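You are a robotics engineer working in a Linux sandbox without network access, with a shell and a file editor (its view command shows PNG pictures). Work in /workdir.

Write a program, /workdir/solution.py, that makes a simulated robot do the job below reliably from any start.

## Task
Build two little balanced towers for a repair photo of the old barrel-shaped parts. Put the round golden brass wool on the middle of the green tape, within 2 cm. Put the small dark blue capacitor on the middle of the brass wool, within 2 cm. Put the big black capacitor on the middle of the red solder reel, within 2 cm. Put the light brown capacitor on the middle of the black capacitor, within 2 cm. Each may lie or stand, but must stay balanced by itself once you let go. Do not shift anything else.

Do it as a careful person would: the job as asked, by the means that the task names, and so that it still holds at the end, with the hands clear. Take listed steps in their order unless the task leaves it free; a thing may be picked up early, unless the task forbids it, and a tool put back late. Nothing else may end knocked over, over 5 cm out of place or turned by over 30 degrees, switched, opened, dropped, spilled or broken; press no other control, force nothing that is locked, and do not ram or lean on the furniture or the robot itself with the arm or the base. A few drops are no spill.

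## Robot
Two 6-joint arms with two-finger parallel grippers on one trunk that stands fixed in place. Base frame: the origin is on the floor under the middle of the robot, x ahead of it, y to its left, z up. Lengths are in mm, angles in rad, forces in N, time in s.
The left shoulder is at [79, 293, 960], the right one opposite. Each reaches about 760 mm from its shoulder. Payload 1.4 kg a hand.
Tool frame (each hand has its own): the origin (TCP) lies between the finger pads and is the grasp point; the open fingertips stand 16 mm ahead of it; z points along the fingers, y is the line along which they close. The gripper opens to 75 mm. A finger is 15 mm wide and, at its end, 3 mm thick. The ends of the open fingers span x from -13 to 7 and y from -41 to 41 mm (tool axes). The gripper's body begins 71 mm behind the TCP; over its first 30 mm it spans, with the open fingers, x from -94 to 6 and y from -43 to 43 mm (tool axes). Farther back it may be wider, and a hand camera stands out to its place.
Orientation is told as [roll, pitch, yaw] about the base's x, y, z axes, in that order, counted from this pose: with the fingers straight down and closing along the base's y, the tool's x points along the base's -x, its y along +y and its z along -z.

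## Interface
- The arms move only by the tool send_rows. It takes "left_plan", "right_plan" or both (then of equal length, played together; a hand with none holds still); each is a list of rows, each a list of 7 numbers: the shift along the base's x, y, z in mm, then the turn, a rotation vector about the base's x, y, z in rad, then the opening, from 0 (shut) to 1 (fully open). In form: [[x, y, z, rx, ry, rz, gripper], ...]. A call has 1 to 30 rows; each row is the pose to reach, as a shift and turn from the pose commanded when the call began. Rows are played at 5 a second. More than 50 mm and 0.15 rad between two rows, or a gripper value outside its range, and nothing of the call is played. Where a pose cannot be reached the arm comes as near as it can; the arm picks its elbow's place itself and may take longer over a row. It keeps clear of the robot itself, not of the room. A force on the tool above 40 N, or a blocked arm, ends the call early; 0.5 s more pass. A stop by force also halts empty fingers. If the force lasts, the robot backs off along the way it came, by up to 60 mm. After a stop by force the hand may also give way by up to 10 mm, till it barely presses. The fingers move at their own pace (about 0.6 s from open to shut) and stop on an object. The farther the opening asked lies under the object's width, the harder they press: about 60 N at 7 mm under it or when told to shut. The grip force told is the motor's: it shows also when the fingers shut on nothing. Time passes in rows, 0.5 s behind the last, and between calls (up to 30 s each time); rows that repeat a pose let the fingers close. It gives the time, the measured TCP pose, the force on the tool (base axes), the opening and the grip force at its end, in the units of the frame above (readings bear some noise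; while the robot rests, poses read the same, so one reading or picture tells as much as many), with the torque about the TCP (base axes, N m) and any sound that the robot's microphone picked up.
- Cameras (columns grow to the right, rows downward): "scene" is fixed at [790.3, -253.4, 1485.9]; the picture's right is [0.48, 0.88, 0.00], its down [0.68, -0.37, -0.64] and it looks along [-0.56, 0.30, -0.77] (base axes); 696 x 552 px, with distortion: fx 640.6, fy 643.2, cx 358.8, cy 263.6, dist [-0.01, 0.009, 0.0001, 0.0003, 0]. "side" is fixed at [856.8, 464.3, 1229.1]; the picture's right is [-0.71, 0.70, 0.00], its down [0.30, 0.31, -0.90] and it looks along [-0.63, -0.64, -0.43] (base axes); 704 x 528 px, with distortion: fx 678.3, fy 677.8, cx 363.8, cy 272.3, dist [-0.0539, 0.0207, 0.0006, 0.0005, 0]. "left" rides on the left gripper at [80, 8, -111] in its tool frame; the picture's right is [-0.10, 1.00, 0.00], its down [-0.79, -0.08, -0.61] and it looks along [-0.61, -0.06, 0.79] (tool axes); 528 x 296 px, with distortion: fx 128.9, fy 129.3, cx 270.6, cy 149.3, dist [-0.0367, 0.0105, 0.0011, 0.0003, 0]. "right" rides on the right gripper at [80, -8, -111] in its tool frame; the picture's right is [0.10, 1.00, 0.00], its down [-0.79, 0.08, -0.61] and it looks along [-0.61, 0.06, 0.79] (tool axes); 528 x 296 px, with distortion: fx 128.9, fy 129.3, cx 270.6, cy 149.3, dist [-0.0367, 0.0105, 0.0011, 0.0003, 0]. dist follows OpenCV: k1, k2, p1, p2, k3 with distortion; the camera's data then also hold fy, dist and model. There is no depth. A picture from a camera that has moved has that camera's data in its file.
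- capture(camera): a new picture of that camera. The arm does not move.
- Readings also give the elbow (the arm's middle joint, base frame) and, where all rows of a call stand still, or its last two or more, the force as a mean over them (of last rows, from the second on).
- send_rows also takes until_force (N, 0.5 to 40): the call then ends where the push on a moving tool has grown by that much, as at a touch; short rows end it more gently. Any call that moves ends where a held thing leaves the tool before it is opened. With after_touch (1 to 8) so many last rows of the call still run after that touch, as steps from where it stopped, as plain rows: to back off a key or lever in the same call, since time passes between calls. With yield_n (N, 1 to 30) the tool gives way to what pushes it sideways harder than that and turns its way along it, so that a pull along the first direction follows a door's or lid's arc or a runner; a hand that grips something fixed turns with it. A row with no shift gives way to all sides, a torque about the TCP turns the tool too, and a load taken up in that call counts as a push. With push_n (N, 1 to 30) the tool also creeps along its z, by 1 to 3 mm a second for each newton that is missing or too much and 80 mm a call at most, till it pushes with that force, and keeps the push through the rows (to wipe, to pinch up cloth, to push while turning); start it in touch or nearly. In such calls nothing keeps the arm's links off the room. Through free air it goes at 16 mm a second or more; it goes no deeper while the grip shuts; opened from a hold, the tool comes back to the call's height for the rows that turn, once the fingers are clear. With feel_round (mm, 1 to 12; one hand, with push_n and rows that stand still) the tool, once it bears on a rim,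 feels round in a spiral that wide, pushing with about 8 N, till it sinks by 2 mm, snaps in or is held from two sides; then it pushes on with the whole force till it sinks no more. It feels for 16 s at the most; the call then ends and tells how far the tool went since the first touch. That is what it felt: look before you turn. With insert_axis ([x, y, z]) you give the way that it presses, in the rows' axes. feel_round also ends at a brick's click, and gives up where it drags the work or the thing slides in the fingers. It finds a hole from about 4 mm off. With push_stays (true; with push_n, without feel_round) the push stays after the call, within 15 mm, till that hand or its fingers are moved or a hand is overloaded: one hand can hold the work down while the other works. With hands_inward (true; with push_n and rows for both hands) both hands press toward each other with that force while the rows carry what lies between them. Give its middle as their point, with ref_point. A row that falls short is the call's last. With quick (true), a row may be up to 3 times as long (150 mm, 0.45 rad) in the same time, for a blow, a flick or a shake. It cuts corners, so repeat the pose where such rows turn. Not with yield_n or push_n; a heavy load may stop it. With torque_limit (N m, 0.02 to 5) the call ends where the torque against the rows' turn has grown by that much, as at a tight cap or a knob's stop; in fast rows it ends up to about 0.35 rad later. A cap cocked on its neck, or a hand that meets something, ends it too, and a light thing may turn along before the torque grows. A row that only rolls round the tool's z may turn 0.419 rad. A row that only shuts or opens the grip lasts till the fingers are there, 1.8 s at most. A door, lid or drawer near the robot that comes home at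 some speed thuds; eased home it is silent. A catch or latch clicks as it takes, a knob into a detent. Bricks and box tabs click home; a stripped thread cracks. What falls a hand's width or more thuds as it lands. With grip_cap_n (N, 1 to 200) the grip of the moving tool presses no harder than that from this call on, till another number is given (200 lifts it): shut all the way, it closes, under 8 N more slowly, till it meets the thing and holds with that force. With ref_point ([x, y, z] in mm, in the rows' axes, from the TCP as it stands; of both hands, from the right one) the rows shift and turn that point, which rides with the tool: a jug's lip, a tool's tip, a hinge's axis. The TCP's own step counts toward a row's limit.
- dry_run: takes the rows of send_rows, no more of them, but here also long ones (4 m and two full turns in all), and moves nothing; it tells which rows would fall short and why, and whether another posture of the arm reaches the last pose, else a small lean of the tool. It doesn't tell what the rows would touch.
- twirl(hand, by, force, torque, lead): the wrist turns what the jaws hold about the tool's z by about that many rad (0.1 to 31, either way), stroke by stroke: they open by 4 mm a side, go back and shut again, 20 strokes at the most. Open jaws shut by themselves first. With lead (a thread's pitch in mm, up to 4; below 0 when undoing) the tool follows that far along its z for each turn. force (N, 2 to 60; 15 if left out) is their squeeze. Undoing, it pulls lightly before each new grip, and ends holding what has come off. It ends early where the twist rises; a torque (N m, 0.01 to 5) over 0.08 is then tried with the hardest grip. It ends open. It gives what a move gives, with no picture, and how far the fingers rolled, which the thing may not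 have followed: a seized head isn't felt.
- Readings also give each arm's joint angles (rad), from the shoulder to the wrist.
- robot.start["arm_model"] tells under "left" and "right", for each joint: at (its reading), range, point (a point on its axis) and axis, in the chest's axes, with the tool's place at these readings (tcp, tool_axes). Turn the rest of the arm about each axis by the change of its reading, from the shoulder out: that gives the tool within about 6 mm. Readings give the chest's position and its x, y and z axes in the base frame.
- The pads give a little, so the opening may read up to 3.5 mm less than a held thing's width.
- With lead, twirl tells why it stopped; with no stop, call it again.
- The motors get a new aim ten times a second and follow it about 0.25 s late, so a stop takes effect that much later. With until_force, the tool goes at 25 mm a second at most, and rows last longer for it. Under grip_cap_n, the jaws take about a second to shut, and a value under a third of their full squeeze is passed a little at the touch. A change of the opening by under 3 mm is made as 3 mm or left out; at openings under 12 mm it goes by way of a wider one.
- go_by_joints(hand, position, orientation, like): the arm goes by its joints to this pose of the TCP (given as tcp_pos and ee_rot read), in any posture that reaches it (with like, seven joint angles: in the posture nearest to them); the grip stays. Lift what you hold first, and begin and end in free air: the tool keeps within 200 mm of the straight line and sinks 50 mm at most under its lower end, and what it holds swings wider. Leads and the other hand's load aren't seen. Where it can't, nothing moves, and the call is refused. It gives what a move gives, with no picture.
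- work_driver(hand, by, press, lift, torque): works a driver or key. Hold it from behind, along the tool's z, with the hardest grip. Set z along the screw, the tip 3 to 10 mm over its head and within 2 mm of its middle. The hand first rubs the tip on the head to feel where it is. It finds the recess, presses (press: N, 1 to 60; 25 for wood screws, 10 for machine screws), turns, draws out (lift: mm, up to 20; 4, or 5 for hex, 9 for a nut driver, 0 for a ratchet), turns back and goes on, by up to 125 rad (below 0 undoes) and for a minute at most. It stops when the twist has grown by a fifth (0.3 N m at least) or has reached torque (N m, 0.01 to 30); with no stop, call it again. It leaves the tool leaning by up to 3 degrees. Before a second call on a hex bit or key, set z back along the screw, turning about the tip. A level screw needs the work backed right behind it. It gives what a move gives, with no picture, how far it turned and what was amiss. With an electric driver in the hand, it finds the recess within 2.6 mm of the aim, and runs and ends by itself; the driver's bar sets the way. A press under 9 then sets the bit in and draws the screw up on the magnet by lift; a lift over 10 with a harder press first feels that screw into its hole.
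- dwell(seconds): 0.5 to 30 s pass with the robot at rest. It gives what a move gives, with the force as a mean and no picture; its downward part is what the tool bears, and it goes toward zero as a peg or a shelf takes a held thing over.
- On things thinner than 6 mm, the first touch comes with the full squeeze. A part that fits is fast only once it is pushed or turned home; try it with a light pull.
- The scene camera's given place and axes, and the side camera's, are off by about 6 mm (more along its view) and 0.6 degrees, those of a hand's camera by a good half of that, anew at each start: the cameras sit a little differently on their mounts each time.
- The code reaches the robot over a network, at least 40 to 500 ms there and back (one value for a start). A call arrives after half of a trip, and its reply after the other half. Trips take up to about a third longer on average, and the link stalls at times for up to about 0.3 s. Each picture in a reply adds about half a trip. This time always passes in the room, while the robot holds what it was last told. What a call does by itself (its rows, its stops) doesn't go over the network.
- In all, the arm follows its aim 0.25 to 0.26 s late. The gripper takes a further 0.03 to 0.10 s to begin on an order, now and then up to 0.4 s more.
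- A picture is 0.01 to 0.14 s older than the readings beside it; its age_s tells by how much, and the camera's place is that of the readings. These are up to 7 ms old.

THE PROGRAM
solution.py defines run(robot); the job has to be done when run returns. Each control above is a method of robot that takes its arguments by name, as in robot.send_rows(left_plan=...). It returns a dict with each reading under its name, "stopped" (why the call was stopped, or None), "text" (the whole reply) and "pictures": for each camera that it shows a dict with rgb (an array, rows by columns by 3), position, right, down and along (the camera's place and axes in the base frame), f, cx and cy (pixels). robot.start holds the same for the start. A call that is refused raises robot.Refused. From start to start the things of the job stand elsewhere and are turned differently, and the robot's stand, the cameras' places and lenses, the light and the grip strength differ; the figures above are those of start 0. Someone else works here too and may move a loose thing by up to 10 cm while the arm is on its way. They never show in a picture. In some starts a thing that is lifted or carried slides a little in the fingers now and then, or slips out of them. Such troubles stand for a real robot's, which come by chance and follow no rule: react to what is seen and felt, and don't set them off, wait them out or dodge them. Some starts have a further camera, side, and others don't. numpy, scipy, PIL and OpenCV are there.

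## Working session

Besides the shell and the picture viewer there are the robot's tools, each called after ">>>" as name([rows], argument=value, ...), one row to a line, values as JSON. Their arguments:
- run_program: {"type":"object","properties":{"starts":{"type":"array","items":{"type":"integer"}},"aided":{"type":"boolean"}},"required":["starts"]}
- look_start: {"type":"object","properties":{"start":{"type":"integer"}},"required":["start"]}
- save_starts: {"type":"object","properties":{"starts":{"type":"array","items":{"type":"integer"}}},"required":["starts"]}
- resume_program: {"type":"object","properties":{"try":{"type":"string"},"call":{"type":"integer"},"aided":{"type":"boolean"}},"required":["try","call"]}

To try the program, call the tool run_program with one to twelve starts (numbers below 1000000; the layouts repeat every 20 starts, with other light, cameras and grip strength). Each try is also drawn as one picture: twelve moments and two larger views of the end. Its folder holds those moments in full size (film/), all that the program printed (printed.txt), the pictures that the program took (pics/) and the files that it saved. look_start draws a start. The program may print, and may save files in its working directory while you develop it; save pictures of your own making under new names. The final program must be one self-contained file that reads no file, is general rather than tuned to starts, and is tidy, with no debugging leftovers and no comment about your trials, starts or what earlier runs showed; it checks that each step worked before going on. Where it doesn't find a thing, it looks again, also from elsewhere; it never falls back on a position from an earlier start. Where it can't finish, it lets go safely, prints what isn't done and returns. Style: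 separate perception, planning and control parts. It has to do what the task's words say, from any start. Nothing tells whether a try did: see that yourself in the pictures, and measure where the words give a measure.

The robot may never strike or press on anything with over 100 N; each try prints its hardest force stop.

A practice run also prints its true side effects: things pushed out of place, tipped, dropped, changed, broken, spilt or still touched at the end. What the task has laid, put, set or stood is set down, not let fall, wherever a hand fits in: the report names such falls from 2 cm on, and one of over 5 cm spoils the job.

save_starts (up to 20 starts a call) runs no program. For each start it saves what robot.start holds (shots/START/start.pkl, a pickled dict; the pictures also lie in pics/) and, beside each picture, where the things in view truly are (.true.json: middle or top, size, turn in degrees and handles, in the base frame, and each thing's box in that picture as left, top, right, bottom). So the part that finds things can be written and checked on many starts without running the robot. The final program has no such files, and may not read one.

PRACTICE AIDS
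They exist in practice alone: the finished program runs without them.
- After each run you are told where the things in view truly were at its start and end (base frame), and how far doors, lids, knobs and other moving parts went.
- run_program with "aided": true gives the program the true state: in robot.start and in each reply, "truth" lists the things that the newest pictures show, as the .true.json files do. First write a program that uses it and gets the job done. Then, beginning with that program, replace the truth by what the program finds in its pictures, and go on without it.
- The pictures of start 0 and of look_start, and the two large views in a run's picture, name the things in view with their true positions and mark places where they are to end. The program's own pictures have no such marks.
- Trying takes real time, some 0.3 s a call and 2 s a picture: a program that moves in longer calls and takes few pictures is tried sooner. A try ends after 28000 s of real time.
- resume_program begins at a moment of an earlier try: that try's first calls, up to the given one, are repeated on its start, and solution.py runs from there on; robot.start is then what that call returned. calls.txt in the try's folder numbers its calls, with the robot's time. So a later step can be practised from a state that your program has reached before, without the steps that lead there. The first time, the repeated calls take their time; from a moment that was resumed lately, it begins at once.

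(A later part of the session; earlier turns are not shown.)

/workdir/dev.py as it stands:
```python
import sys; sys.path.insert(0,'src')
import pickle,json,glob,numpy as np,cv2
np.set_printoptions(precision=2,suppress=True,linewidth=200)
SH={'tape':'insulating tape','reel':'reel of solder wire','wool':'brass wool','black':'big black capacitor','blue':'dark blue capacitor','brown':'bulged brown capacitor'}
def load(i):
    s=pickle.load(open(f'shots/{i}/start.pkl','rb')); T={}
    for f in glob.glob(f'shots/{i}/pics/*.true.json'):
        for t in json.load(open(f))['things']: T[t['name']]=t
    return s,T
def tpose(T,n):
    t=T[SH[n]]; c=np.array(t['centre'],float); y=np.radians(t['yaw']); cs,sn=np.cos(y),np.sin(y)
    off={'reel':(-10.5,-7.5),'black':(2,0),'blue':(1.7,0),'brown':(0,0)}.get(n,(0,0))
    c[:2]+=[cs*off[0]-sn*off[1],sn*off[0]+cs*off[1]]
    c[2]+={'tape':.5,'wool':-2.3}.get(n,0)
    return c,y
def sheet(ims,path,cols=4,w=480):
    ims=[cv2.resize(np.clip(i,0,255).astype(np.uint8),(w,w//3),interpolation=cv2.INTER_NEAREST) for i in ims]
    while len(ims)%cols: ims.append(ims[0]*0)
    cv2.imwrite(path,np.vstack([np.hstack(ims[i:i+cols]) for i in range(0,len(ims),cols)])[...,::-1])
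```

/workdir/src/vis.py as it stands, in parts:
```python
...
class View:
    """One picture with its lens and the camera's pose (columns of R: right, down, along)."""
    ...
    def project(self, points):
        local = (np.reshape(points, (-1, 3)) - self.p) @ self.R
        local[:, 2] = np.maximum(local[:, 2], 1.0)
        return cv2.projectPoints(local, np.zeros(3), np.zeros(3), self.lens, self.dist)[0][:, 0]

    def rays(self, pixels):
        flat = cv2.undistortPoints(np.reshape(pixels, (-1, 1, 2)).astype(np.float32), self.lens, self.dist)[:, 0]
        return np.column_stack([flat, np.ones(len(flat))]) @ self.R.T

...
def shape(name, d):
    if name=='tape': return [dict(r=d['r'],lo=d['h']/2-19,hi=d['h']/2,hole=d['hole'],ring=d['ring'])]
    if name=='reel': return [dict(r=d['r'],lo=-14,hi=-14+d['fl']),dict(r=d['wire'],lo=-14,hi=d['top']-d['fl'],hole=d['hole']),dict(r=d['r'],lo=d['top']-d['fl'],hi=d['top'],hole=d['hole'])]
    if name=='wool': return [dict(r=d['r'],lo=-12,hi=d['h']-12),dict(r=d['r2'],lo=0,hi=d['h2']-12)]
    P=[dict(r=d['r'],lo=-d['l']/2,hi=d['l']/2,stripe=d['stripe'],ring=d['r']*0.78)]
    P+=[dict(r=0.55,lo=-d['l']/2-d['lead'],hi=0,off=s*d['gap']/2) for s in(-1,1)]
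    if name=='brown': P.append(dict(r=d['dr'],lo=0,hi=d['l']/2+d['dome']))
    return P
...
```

```bash
cd /workdir; cat > an6.py <<'E'
from dev import *; from vis import *; from explib import rpy2R
P=[]
for i in range(20):
    s,T=load(i)
    for h in('left','right'): P.append((h,s['pictures'][h]['rgb']))
Z=4
def prep(h,im):
    g=np.log(im.astype(np.float32).mean(2)+15)
    M=np.array([[1/Z,0,160],[0,1/Z,125]]) if h=='left' else np.array([[-1/Z,0,2*270.6-160],[0,1/Z,125]])
    g=cv2.warpAffine(cv2.GaussianBlur(g,(0,0),.5),M,(220*Z,160*Z),flags=cv2.INTER_CUBIC|cv2.WARP_INVERSE_MAP)
    m=np.hypot(cv2.Sobel(g,5,1,0),cv2.Sobel(g,5,0,1)); return g,np.minimum(m,.35)**.7
G=[prep(*p) for p in P]
mask=np.zeros(G[0][0].shape,np.uint8); cv2.fillPoly(mask,[np.array([[72,10],[28,70],[55,125],[65,160],[160,160],[180,110],[208,68],[148,4],[140,60],[85,70]])*Z],1)
ref=np.mean([g[1] for g in G],0); W=[np.eye(2,3,dtype=np.float32) for g in G]
for it,b in enumerate([8,5,3,2]):
    A=[]
    for k,(g,m) in enumerate(G):
        try: c,W[k]=cv2.findTransformECC(cv2.GaussianBlur(ref,(0,0),b),cv2.GaussianBlur(m,(0,0),b),W[k],cv2.MOTION_AFFINE if it>1 else 0,(3,40,1e-5),mask,1)
        except Exception as e: print('fail',k)
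    d=np.mean(W,0)-np.eye(2,3); W=[(w-d).astype(np.float32) for w in W]
    wp=lambda a,w:cv2.warpAffine(a,w,a.shape[::-1],flags=cv2.INTER_LINEAR|cv2.WARP_INVERSE_MAP)
    ref=np.mean([wp(g[1],w) for g,w in zip(G,W)],0); mean=np.mean([wp(g[0],w) for g,w in zip(G,W)],0)
sh=np.array([w@[110*Z,70*Z,1]-[110*Z,70*Z] for w in W])/Z; print(sh.std(0),sh[0::2].mean(0),sh[1::2].mean(0),np.abs(sh).max(0))
im=np.vstack([cv2.resize(np.clip(a,0,255).astype(np.uint8),None,fx=1.5,fy=1.5) for a in(ref/ref.max()*300,(mean-3.6)*220)])
pickle.dump((ref,mean),open('gmean.pkl','wb'))
cv2.imwrite('v/a.jpg',im)
E
python3 an6.py
```

```text
[3.2 3.6] [-0.2  0.4] [ 0.2 -0.4] [8.7 7.6]
```

View /workdir/v/a.jpg

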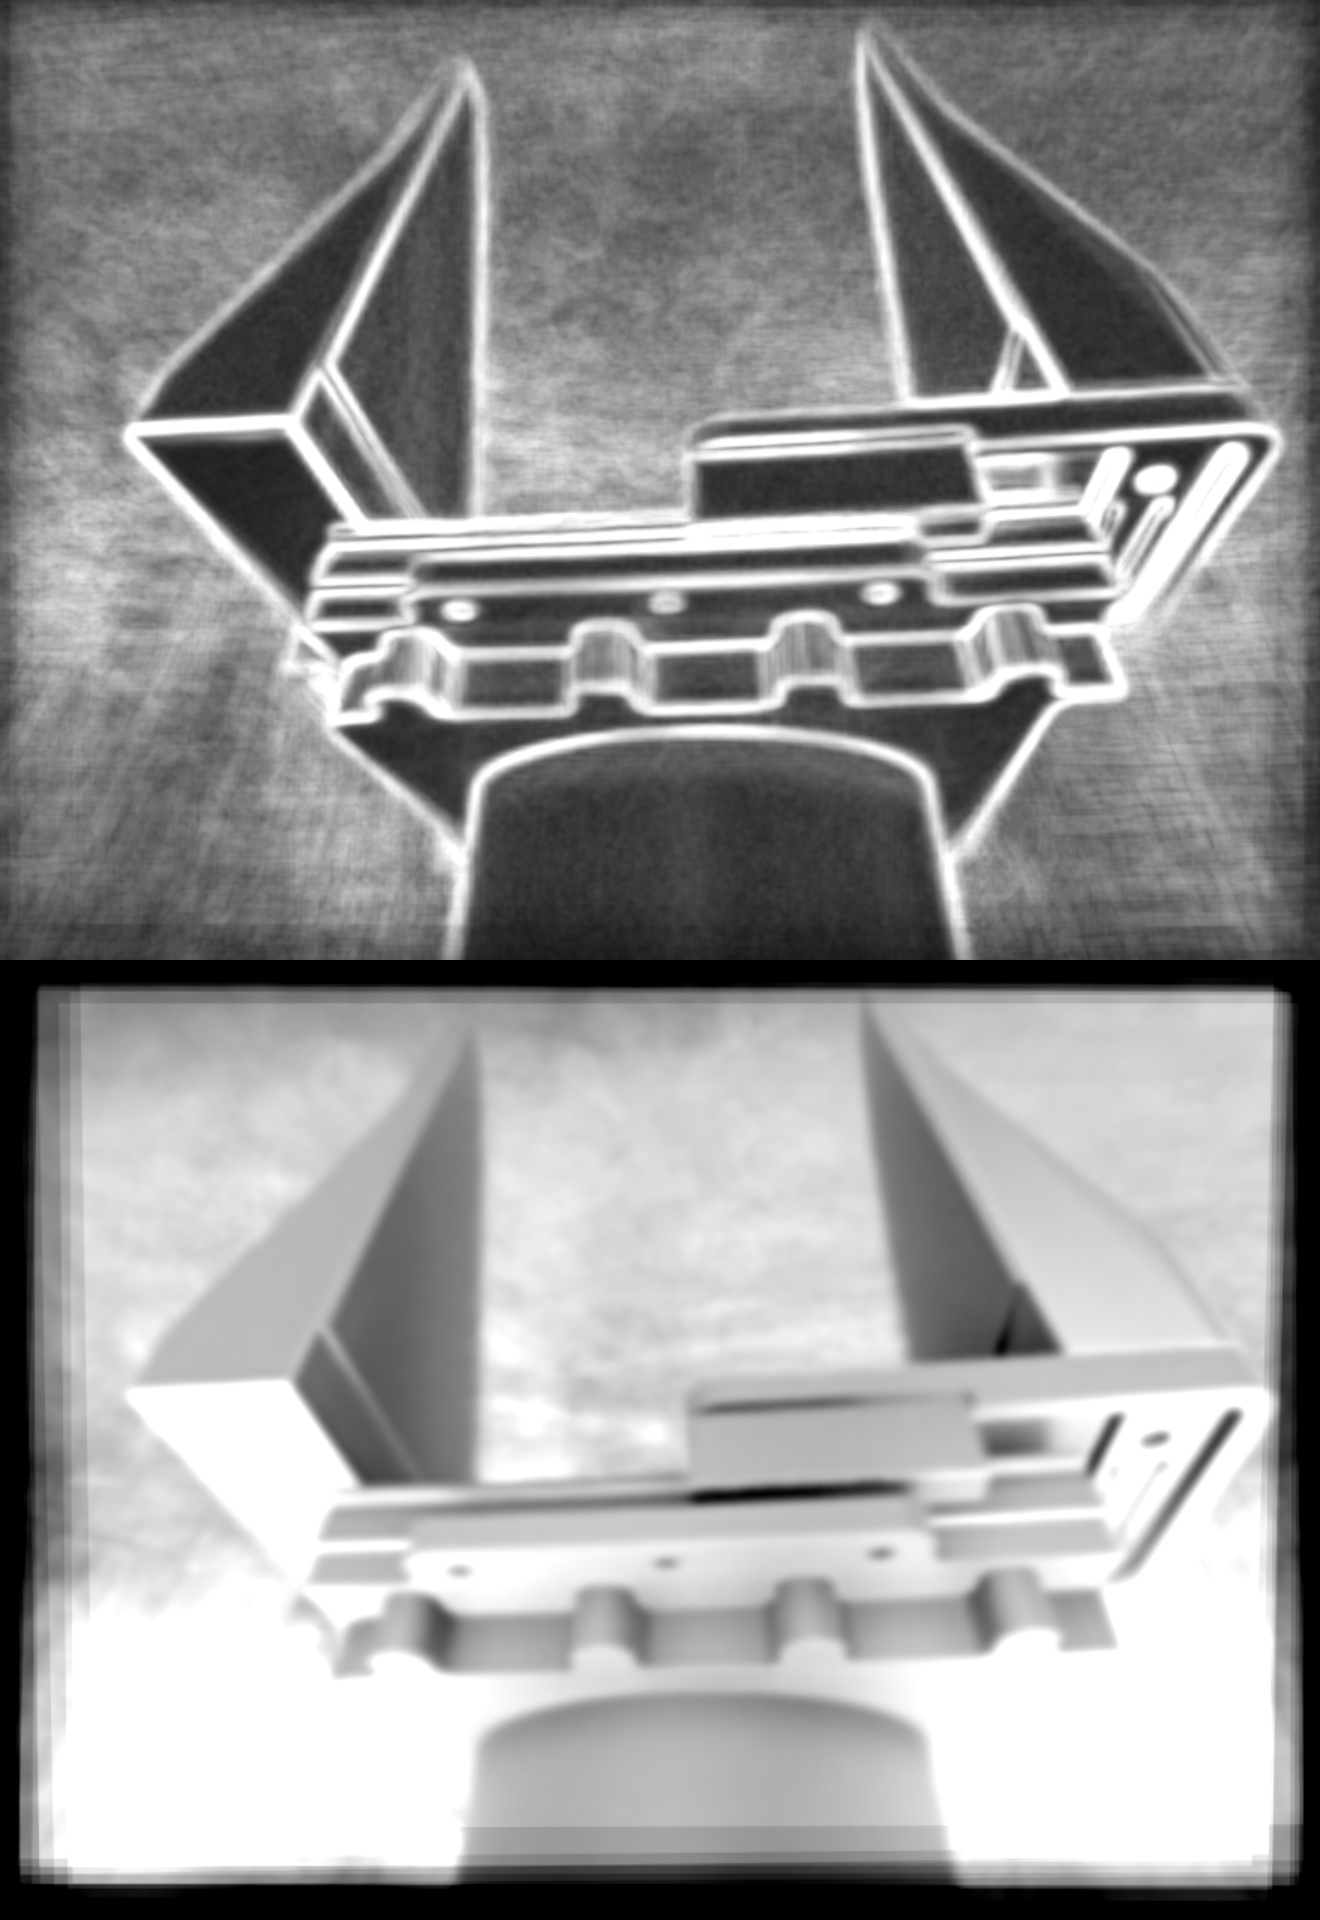

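```bash
cd /workdir; cat > an7.py <<'E'
from dev import *; from vis import *; from explib import rpy2R
from scipy.optimize import minimize
from scipy.ndimage import map_coordinates
S=[(-1,(440,88),(400,140),0,5),(-1,(385,155),(175,365),0,5),(-1,(455,100),(335,350),1,-37.5),(-1,(482,130),(478,500),1,-37.5),(-1,(140,430),(285,425),0,6),(-1,(298,432),(355,515),2,-58),(-1,(140,445),(290,610),2,-58),
(1,(862,60),(903,380),1,37.5),(1,(880,70),(1020,325),1,37.5),(1,(950,112),(1145,262),0,5),(1,(1165,282),(1235,375),0,6),(1,(920,402),(1210,385),0,6),(1,(990,440),(1260,430),0,6),(1,(1272,455),(1170,600),2,-64),
(0,(420,585),(910,570),0,4),(0,(465,652),(560,650),0,2),(0,(850,641),(955,638),0,2),(0,(460,714),(560,711),0,2),(0,(650,709),(770,707),0,2),(0,(860,702),(960,699),0,2),(0,(478,800),(458,940),0,-36),(0,(930,800),(960,940),0,-36),(0,(345,740),(450,835),2,-87),(0,(1050,715),(965,830),2,-87)]
MP=np.array([80.35,7.9,-110.9]); MR=Rot.from_euler('xyz',[-37.75,0,95.6],degrees=True).as_matrix()
s,T=load(0); v0=View('left',s['pictures']['left']); v0.p,v0.R=MP,MR
def bp(X,ax,val):
    d=v0.rays(np.array(X)/6+[160,125]-1/24)[0]; return MP+d*(val-MP[ax])/d[ax]
E_=np.array([[bp(a,ax,val),bp(b,ax,val)] for _,a,b,ax,val in S]); side=np.array([a[0] for a in S])
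def grads(v):
    g=cv2.GaussianBlur(np.log(v.rgb.mean(2)+15),(0,0),.7); return cv2.Sobel(g,5,1,0)/8,cv2.Sobel(g,5,0,1)/8
def setup(h):
    m=np.diag([1,1. if h=='left' else -1,1]); return m,m@MP,m@MR@np.diag([m[1,1],1,1])
N=12
def score(v,G,h,E,x,per=False):
    m,p,R=setup(h); v.p=p+x[:3]; v.R=Rot.from_rotvec(np.radians(x[3:])).as_matrix()@R
    t=np.linspace(0,1,N)[:,None]; uv=v.project((E[:,:1]*(1-t)+E[:,1:]*t)@m).reshape(len(E),N,2)
    d=uv[:,-1]-uv[:,0]; L=np.linalg.norm(d,axis=1); d/=L[:,None]
    gx,gy=[map_coordinates(g,[uv[...,1],uv[...,0]],order=1) for g in G]
    a=np.abs((gx*d[:,1:]-gy*d[:,:1]).clip(-.15,.15).mean(1)); a=np.sqrt(a+.003)*np.sqrt(L)
    return a if per else a.sum()
def cal(v,G,h,E,x0=None):
    f=lambda x:-score(v,G,h,E,x)+.05*((x[:3]/2.5)**2).sum()+.05*((x[3:]/.25)**2).sum()
    if x0 is None:
        g=np.arange(-6,6.1,1); C=[np.r_[MRh@[a,b,c],0,0,0] for MRh in[setup(h)[2]] for a in g for b in g for c in(-4,0,4)]; x0=min(C,key=f)
    o=minimize(f,x0,method='Nelder-Mead',options=dict(initial_simplex=np.vstack([x0,x0+np.diag([1,1,1,.2,.2,.2])]),xatol=.03,fatol=.002)); return o.x,-o.fun
if __name__=='__main__':
  V=[]
  for f in sorted(glob.glob('shots/*')):
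    s=pickle.load(open(f+'/start.pkl','rb'))
    for h in('left','right'): v=View(h,s['pictures'][h]); V.append([v,grads(v),h,None])
  E=E_.copy()
  for it in range(3):
    sc=[]
    for w in V: w[3],q=cal(w[0],w[1],w[2],E,w[3]); sc.append(q)
    X=np.array([np.r_[setup(w[2])[0]@w[3][:3],w[3][3:]] for w in V]); print(X.mean(0),X.std(0),np.min(sc),np.mean(sc))
    for w in V: w[3][:3]-=setup(w[2])[0]@X.mean(0)[:3]
    if it==2: break
    for k in range(len(E)):
        n=np.cross(E[k,0]-MP,E[k,1]-MP); n/=np.linalg.norm(n)
        f=lambda a:-sum(score(w[0],w[1],w[2],(E[k]+a[:,None]*n)[None],w[3]) for w in V)
        a=minimize(f,[0,0],method='Nelder-Mead',options=dict(initial_simplex=[[0,0],[.4,0],[0,.4]],xatol=.05,fatol=.01)).x; E[k]+=a[:,None]*n
  for k in range(len(E)): print(f'    ({side[k]}, '+', '.join('%.1f'%a for a in E[k].ravel())+'),')
  pickle.dump((side,E),open('edges.pkl','wb'))
  for st in['004_start6','004_start13']:
    for t,c,r in pickle.load(open(f'runs/{st}/log.pkl','rb')):
        if t=='cal': v=View(c,r['pictures'][c]); print(c,*cal(v,grads(v),c,E))
E
time python3 an7.py
```

```text
[-0.2  0.2 -0.2  0.1  0.1  0. ] [3.1 2.2 2.6 0.2 0.2 0.2] 30.838042053247214 39.13536272821667
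[-0.1  0.   0.   0.   0.1  0. ] [3.1 2.2 2.6 0.2 0.2 0.2] 31.569253849128298 39.996319560373294
[-0.   0.   0.   0.   0.1  0. ] [3.2 2.2 2.6 0.2 0.2 0.2] 31.6124546262784 40.01022690840251
    (-1, 5.3, -42.0, 10.0, 5.1, -45.1, -5.6),
    (-1, 4.9, -46.5, -9.6, 5.4, -62.8, -50.7),
    (-1, 5.6, -37.8, 4.8, 10.9, -37.5, -54.6),
    (-1, -8.1, -37.2, 13.8, -47.5, -37.4, -42.2),
    (-1, 6.3, -61.1, -60.3, 6.5, -43.1, -60.3),
    (-1, -0.1, -45.1, -57.9, -20.7, -45.3, -57.9),
    (-1, -1.3, -66.7, -58.0, -51.1, -67.5, -58.0),
    (1, 1.1, 36.7, 13.5, -34.5, 37.5, -31.8),
    (1, 7.5, 37.7, 0.1, 15.9, 37.6, -61.0),
    (1, 5.0, 46.6, -10.0, 4.9, 60.9, -44.3),
    (1, 6.1, 61.1, -48.5, 5.7, 61.4, -61.8),
    (1, 5.8, 28.2, -62.8, 7.0, 58.6, -61.3),
    (1, 6.0, 34.0, -67.4, 6.2, 60.6, -67.9),
    (1, -6.8, 69.0, -63.8, -45.8, 69.3, -63.6),
    (0, 3.9, -23.4, -78.5, 4.0, 23.4, -78.7),
    (0, 2.1, -18.4, -83.2, 2.1, -9.4, -83.2),
    (0, 2.2, 17.0, -83.4, 2.1, 26.3, -83.6),
    (0, 2.1, -17.9, -88.1, 2.1, -8.9, -88.1),
    (0, 2.1, -1.0, -88.2, 2.1, 9.4, -88.3),
    (0, 2.1, 17.0, -88.1, 2.1, 25.4, -88.3),
    (0, -35.9, -26.7, -86.5, -36.0, -26.1, -98.7),
    (0, -36.0, 27.6, -87.7, -36.1, 27.3, -99.3),
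    (0, -10.1, -33.3, -86.8, -51.5, -33.9, -86.8),
    (0, -9.3, 35.6, -86.6, -55.6, 34.9, -87.2),
left [-4.8  4.1  1.6 -0.3  0.3  0.5] 30.287133557942678
left [-4.3  3.3  1.5 -0.2  0.3 -0.1] 33.50939167797108
left [-3.6  3.6  1.7  0.1  0.1 -0.2] 34.53429487391136
left [-4.6  3.6  1.3 -0.3  0.5 -0.1] 35.14519213880196
left [-4.5  3.4  1.4 -0.5  0.5 -0.1] 35.56018706211688
left [-4.5  3.5  1.6 -0.   0.4 -0.2] 36.04245353547869
right [ 6.9 -0.1 -4.3 -0.1  0.2 -0.3] 38.69831396407062
right [ 6.8 -0.4 -4.2 -0.1  0.  -0.3] 37.70515194650501
right [ 7.7  0.1 -4.5 -0.1  0.1 -0.1] 39.00716665616005
right [ 4.9  0.3 -2.6  0.  -0.5 -0.4] 37.280160472849246
right [ 7.  -0.2 -4.2 -0.1  0.1 -0.3] 40.45502427535643
right [ 6.5  0.4 -4.5  0.   0.4  0. ] 40.804595379563565
left [ 2.3 -1.5 -3.3  0.  -0.2  0.3] 35.229073902534495
left [ 2.6 -1.6 -3.5 -0.  -0.2  0.2] 39.003908744277446
left [ 2.2 -1.8 -3.9  0.1  0.2 -0.1] 39.694391883681675
left [ 2.  -1.7 -3.8 -0.   0.1 -0. ] 39.84854356472519
left [ 2.1 -2.1 -4.   0.1  0.2 -0.2] 42.29691784679772
left [ 2.6 -1.5 -3.6  0.3 -0.2 -0. ] 40.52477280986403
right [-1.5  0.7  1.3  0.2  0.1 -0.2] 42.18961181668637
right [-1.4  0.4  0.9 -0.1  0.4 -0. ] 42.31932863030489
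right [-1.   0.3  1.2 -0.2 -0.  -0.1] 43.47782437518143
right [-1.8  0.6  1.5  0.2  0.2 -0.1] 45.54690000285696
right [-1.6  0.6  1.5 -0.   0.1 -0. ] 44.38750009809803
right [-0.9  0.4  1.7  0.2 -0.2 -0.2] 43.8123636535671
real	0m10.475s
user	0m10.405s
sys	0m0.192s
```

>>> save_starts(starts=[20,21,22,23,24,25,26,27,28,29,30,31,32,33,34,35,36,37,38,39])

```text
shots/20: start.pkl, pics/000_scene.true.json, pics/000_right.true.json, pics/000_left.true.json, pics/000_side.true.json
shots/21: start.pkl, pics/000_scene.true.json, pics/000_right.true.json, pics/000_left.true.json, pics/000_side.true.json
shots/22: start.pkl, pics/000_scene.true.json, pics/000_right.true.json, pics/000_left.true.json, pics/000_side.true.json
shots/23: start.pkl, pics/000_scene.true.json, pics/000_right.true.json, pics/000_left.true.json, pics/000_side.true.json
shots/24: start.pkl, pics/000_scene.true.json, pics/000_right.true.json, pics/000_left.true.json, pics/000_side.true.json
shots/25: start.pkl, pics/000_scene.true.json, pics/000_right.true.json, pics/000_left.true.json, pics/000_side.true.json
shots/26: start.pkl, pics/000_scene.true.json, pics/000_right.true.json, pics/000_left.true.json, pics/000_side.true.json
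shots/27: start.pkl, pics/000_scene.true.json, pics/000_right.true.json, pics/000_left.true.json, pics/000_side.true.json
shots/28: start.pkl, pics/000_scene.true.json, pics/000_right.true.json, pics/000_left.true.json, pics/000_side.true.json
shots/29: start.pkl, pics/000_scene.true.json, pics/000_right.true.json, pics/000_left.true.json, pics/000_side.true.json
shots/30: start.pkl, pics/000_scene.true.json, pics/000_right.true.json, pics/000_left.true.json, pics/000_side.true.json
shots/31: start.pkl, pics/000_scene.true.json, pics/000_right.true.json, pics/000_left.true.json, pics/000_side.true.json
shots/32: start.pkl, pics/000_scene.true.json, pics/000_right.true.json, pics/000_left.true.json, pics/000_side.true.json
shots/33: start.pkl, pics/000_scene.true.json, pics/000_right.true.json, pics/000_left.true.json, pics/000_side.true.json
shots/34: start.pkl, pics/000_scene.true.json, pics/000_right.true.json, pics/000_left.true.json, pics/000_side.true.json
shots/35: start.pkl, pics/000_scene.true.json, pics/000_right.true.json, pics/000_left.true.json, pics/000_side.true.json
shots/36: start.pkl, pics/000_scene.true.json, pics/000_right.true.json, pics/000_left.true.json, pics/000_side.true.json
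shots/37: start.pkl, pics/000_scene.true.json, pics/000_right.true.json, pics/000_left.true.json, pics/000_side.true.json
shots/38: start.pkl, pics/000_scene.true.json, pics/000_right.true.json, pics/000_left.true.json, pics/000_side.true.json
shots/39: start.pkl, pics/000_scene.true.json, pics/000_right.true.json, pics/000_left.true.json, pics/000_side.true.json
```

>>> save_starts(starts=[40,41,42,43,44,45,46,47,48,49,50,51,52,53,54,55,56,57,58,59])

```text
shots/40: start.pkl, pics/000_scene.true.json, pics/000_right.true.json, pics/000_left.true.json, pics/000_side.true.json
shots/41: start.pkl, pics/000_scene.true.json, pics/000_right.true.json, pics/000_left.true.json, pics/000_side.true.json
shots/42: start.pkl, pics/000_scene.true.json, pics/000_right.true.json, pics/000_left.true.json, pics/000_side.true.json
shots/43: start.pkl, pics/000_scene.true.json, pics/000_right.true.json, pics/000_left.true.json, pics/000_side.true.json
shots/44: start.pkl, pics/000_scene.true.json, pics/000_right.true.json, pics/000_left.true.json, pics/000_side.true.json
shots/45: start.pkl, pics/000_scene.true.json, pics/000_right.true.json, pics/000_left.true.json, pics/000_side.true.json
shots/46: start.pkl, pics/000_scene.true.json, pics/000_right.true.json, pics/000_left.true.json, pics/000_side.true.json
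shots/47: start.pkl, pics/000_scene.true.json, pics/000_right.true.json, pics/000_left.true.json, pics/000_side.true.json
shots/48: start.pkl, pics/000_scene.true.json, pics/000_right.true.json, pics/000_left.true.json, pics/000_side.true.json
shots/49: start.pkl, pics/000_scene.true.json, pics/000_right.true.json, pics/000_left.true.json, pics/000_side.true.json
shots/50: start.pkl, pics/000_scene.true.json, pics/000_right.true.json, pics/000_left.true.json, pics/000_side.true.json
shots/51: start.pkl, pics/000_scene.true.json, pics/000_right.true.json, pics/000_left.true.json, pics/000_side.true.json
shots/52: start.pkl, pics/000_scene.true.json, pics/000_right.true.json, pics/000_left.true.json, pics/000_side.true.json
shots/53: start.pkl, pics/000_scene.true.json, pics/000_right.true.json, pics/000_left.true.json, pics/000_side.true.json
shots/54: start.pkl, pics/000_scene.true.json, pics/000_right.true.json, pics/000_left.true.json, pics/000_side.true.json
shots/55: start.pkl, pics/000_scene.true.json, pics/000_right.true.json, pics/000_left.true.json, pics/000_side.true.json
shots/56: start.pkl, pics/000_scene.true.json, pics/000_right.true.json, pics/000_left.true.json, pics/000_side.true.json
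shots/57: start.pkl, pics/000_scene.true.json, pics/000_right.true.json, pics/000_left.true.json, pics/000_side.true.json
shots/58: start.pkl, pics/000_scene.true.json, pics/000_right.true.json, pics/000_left.true.json, pics/000_side.true.json
shots/59: start.pkl, pics/000_scene.true.json, pics/000_right.true.json, pics/000_left.true.json, pics/000_side.true.json
```

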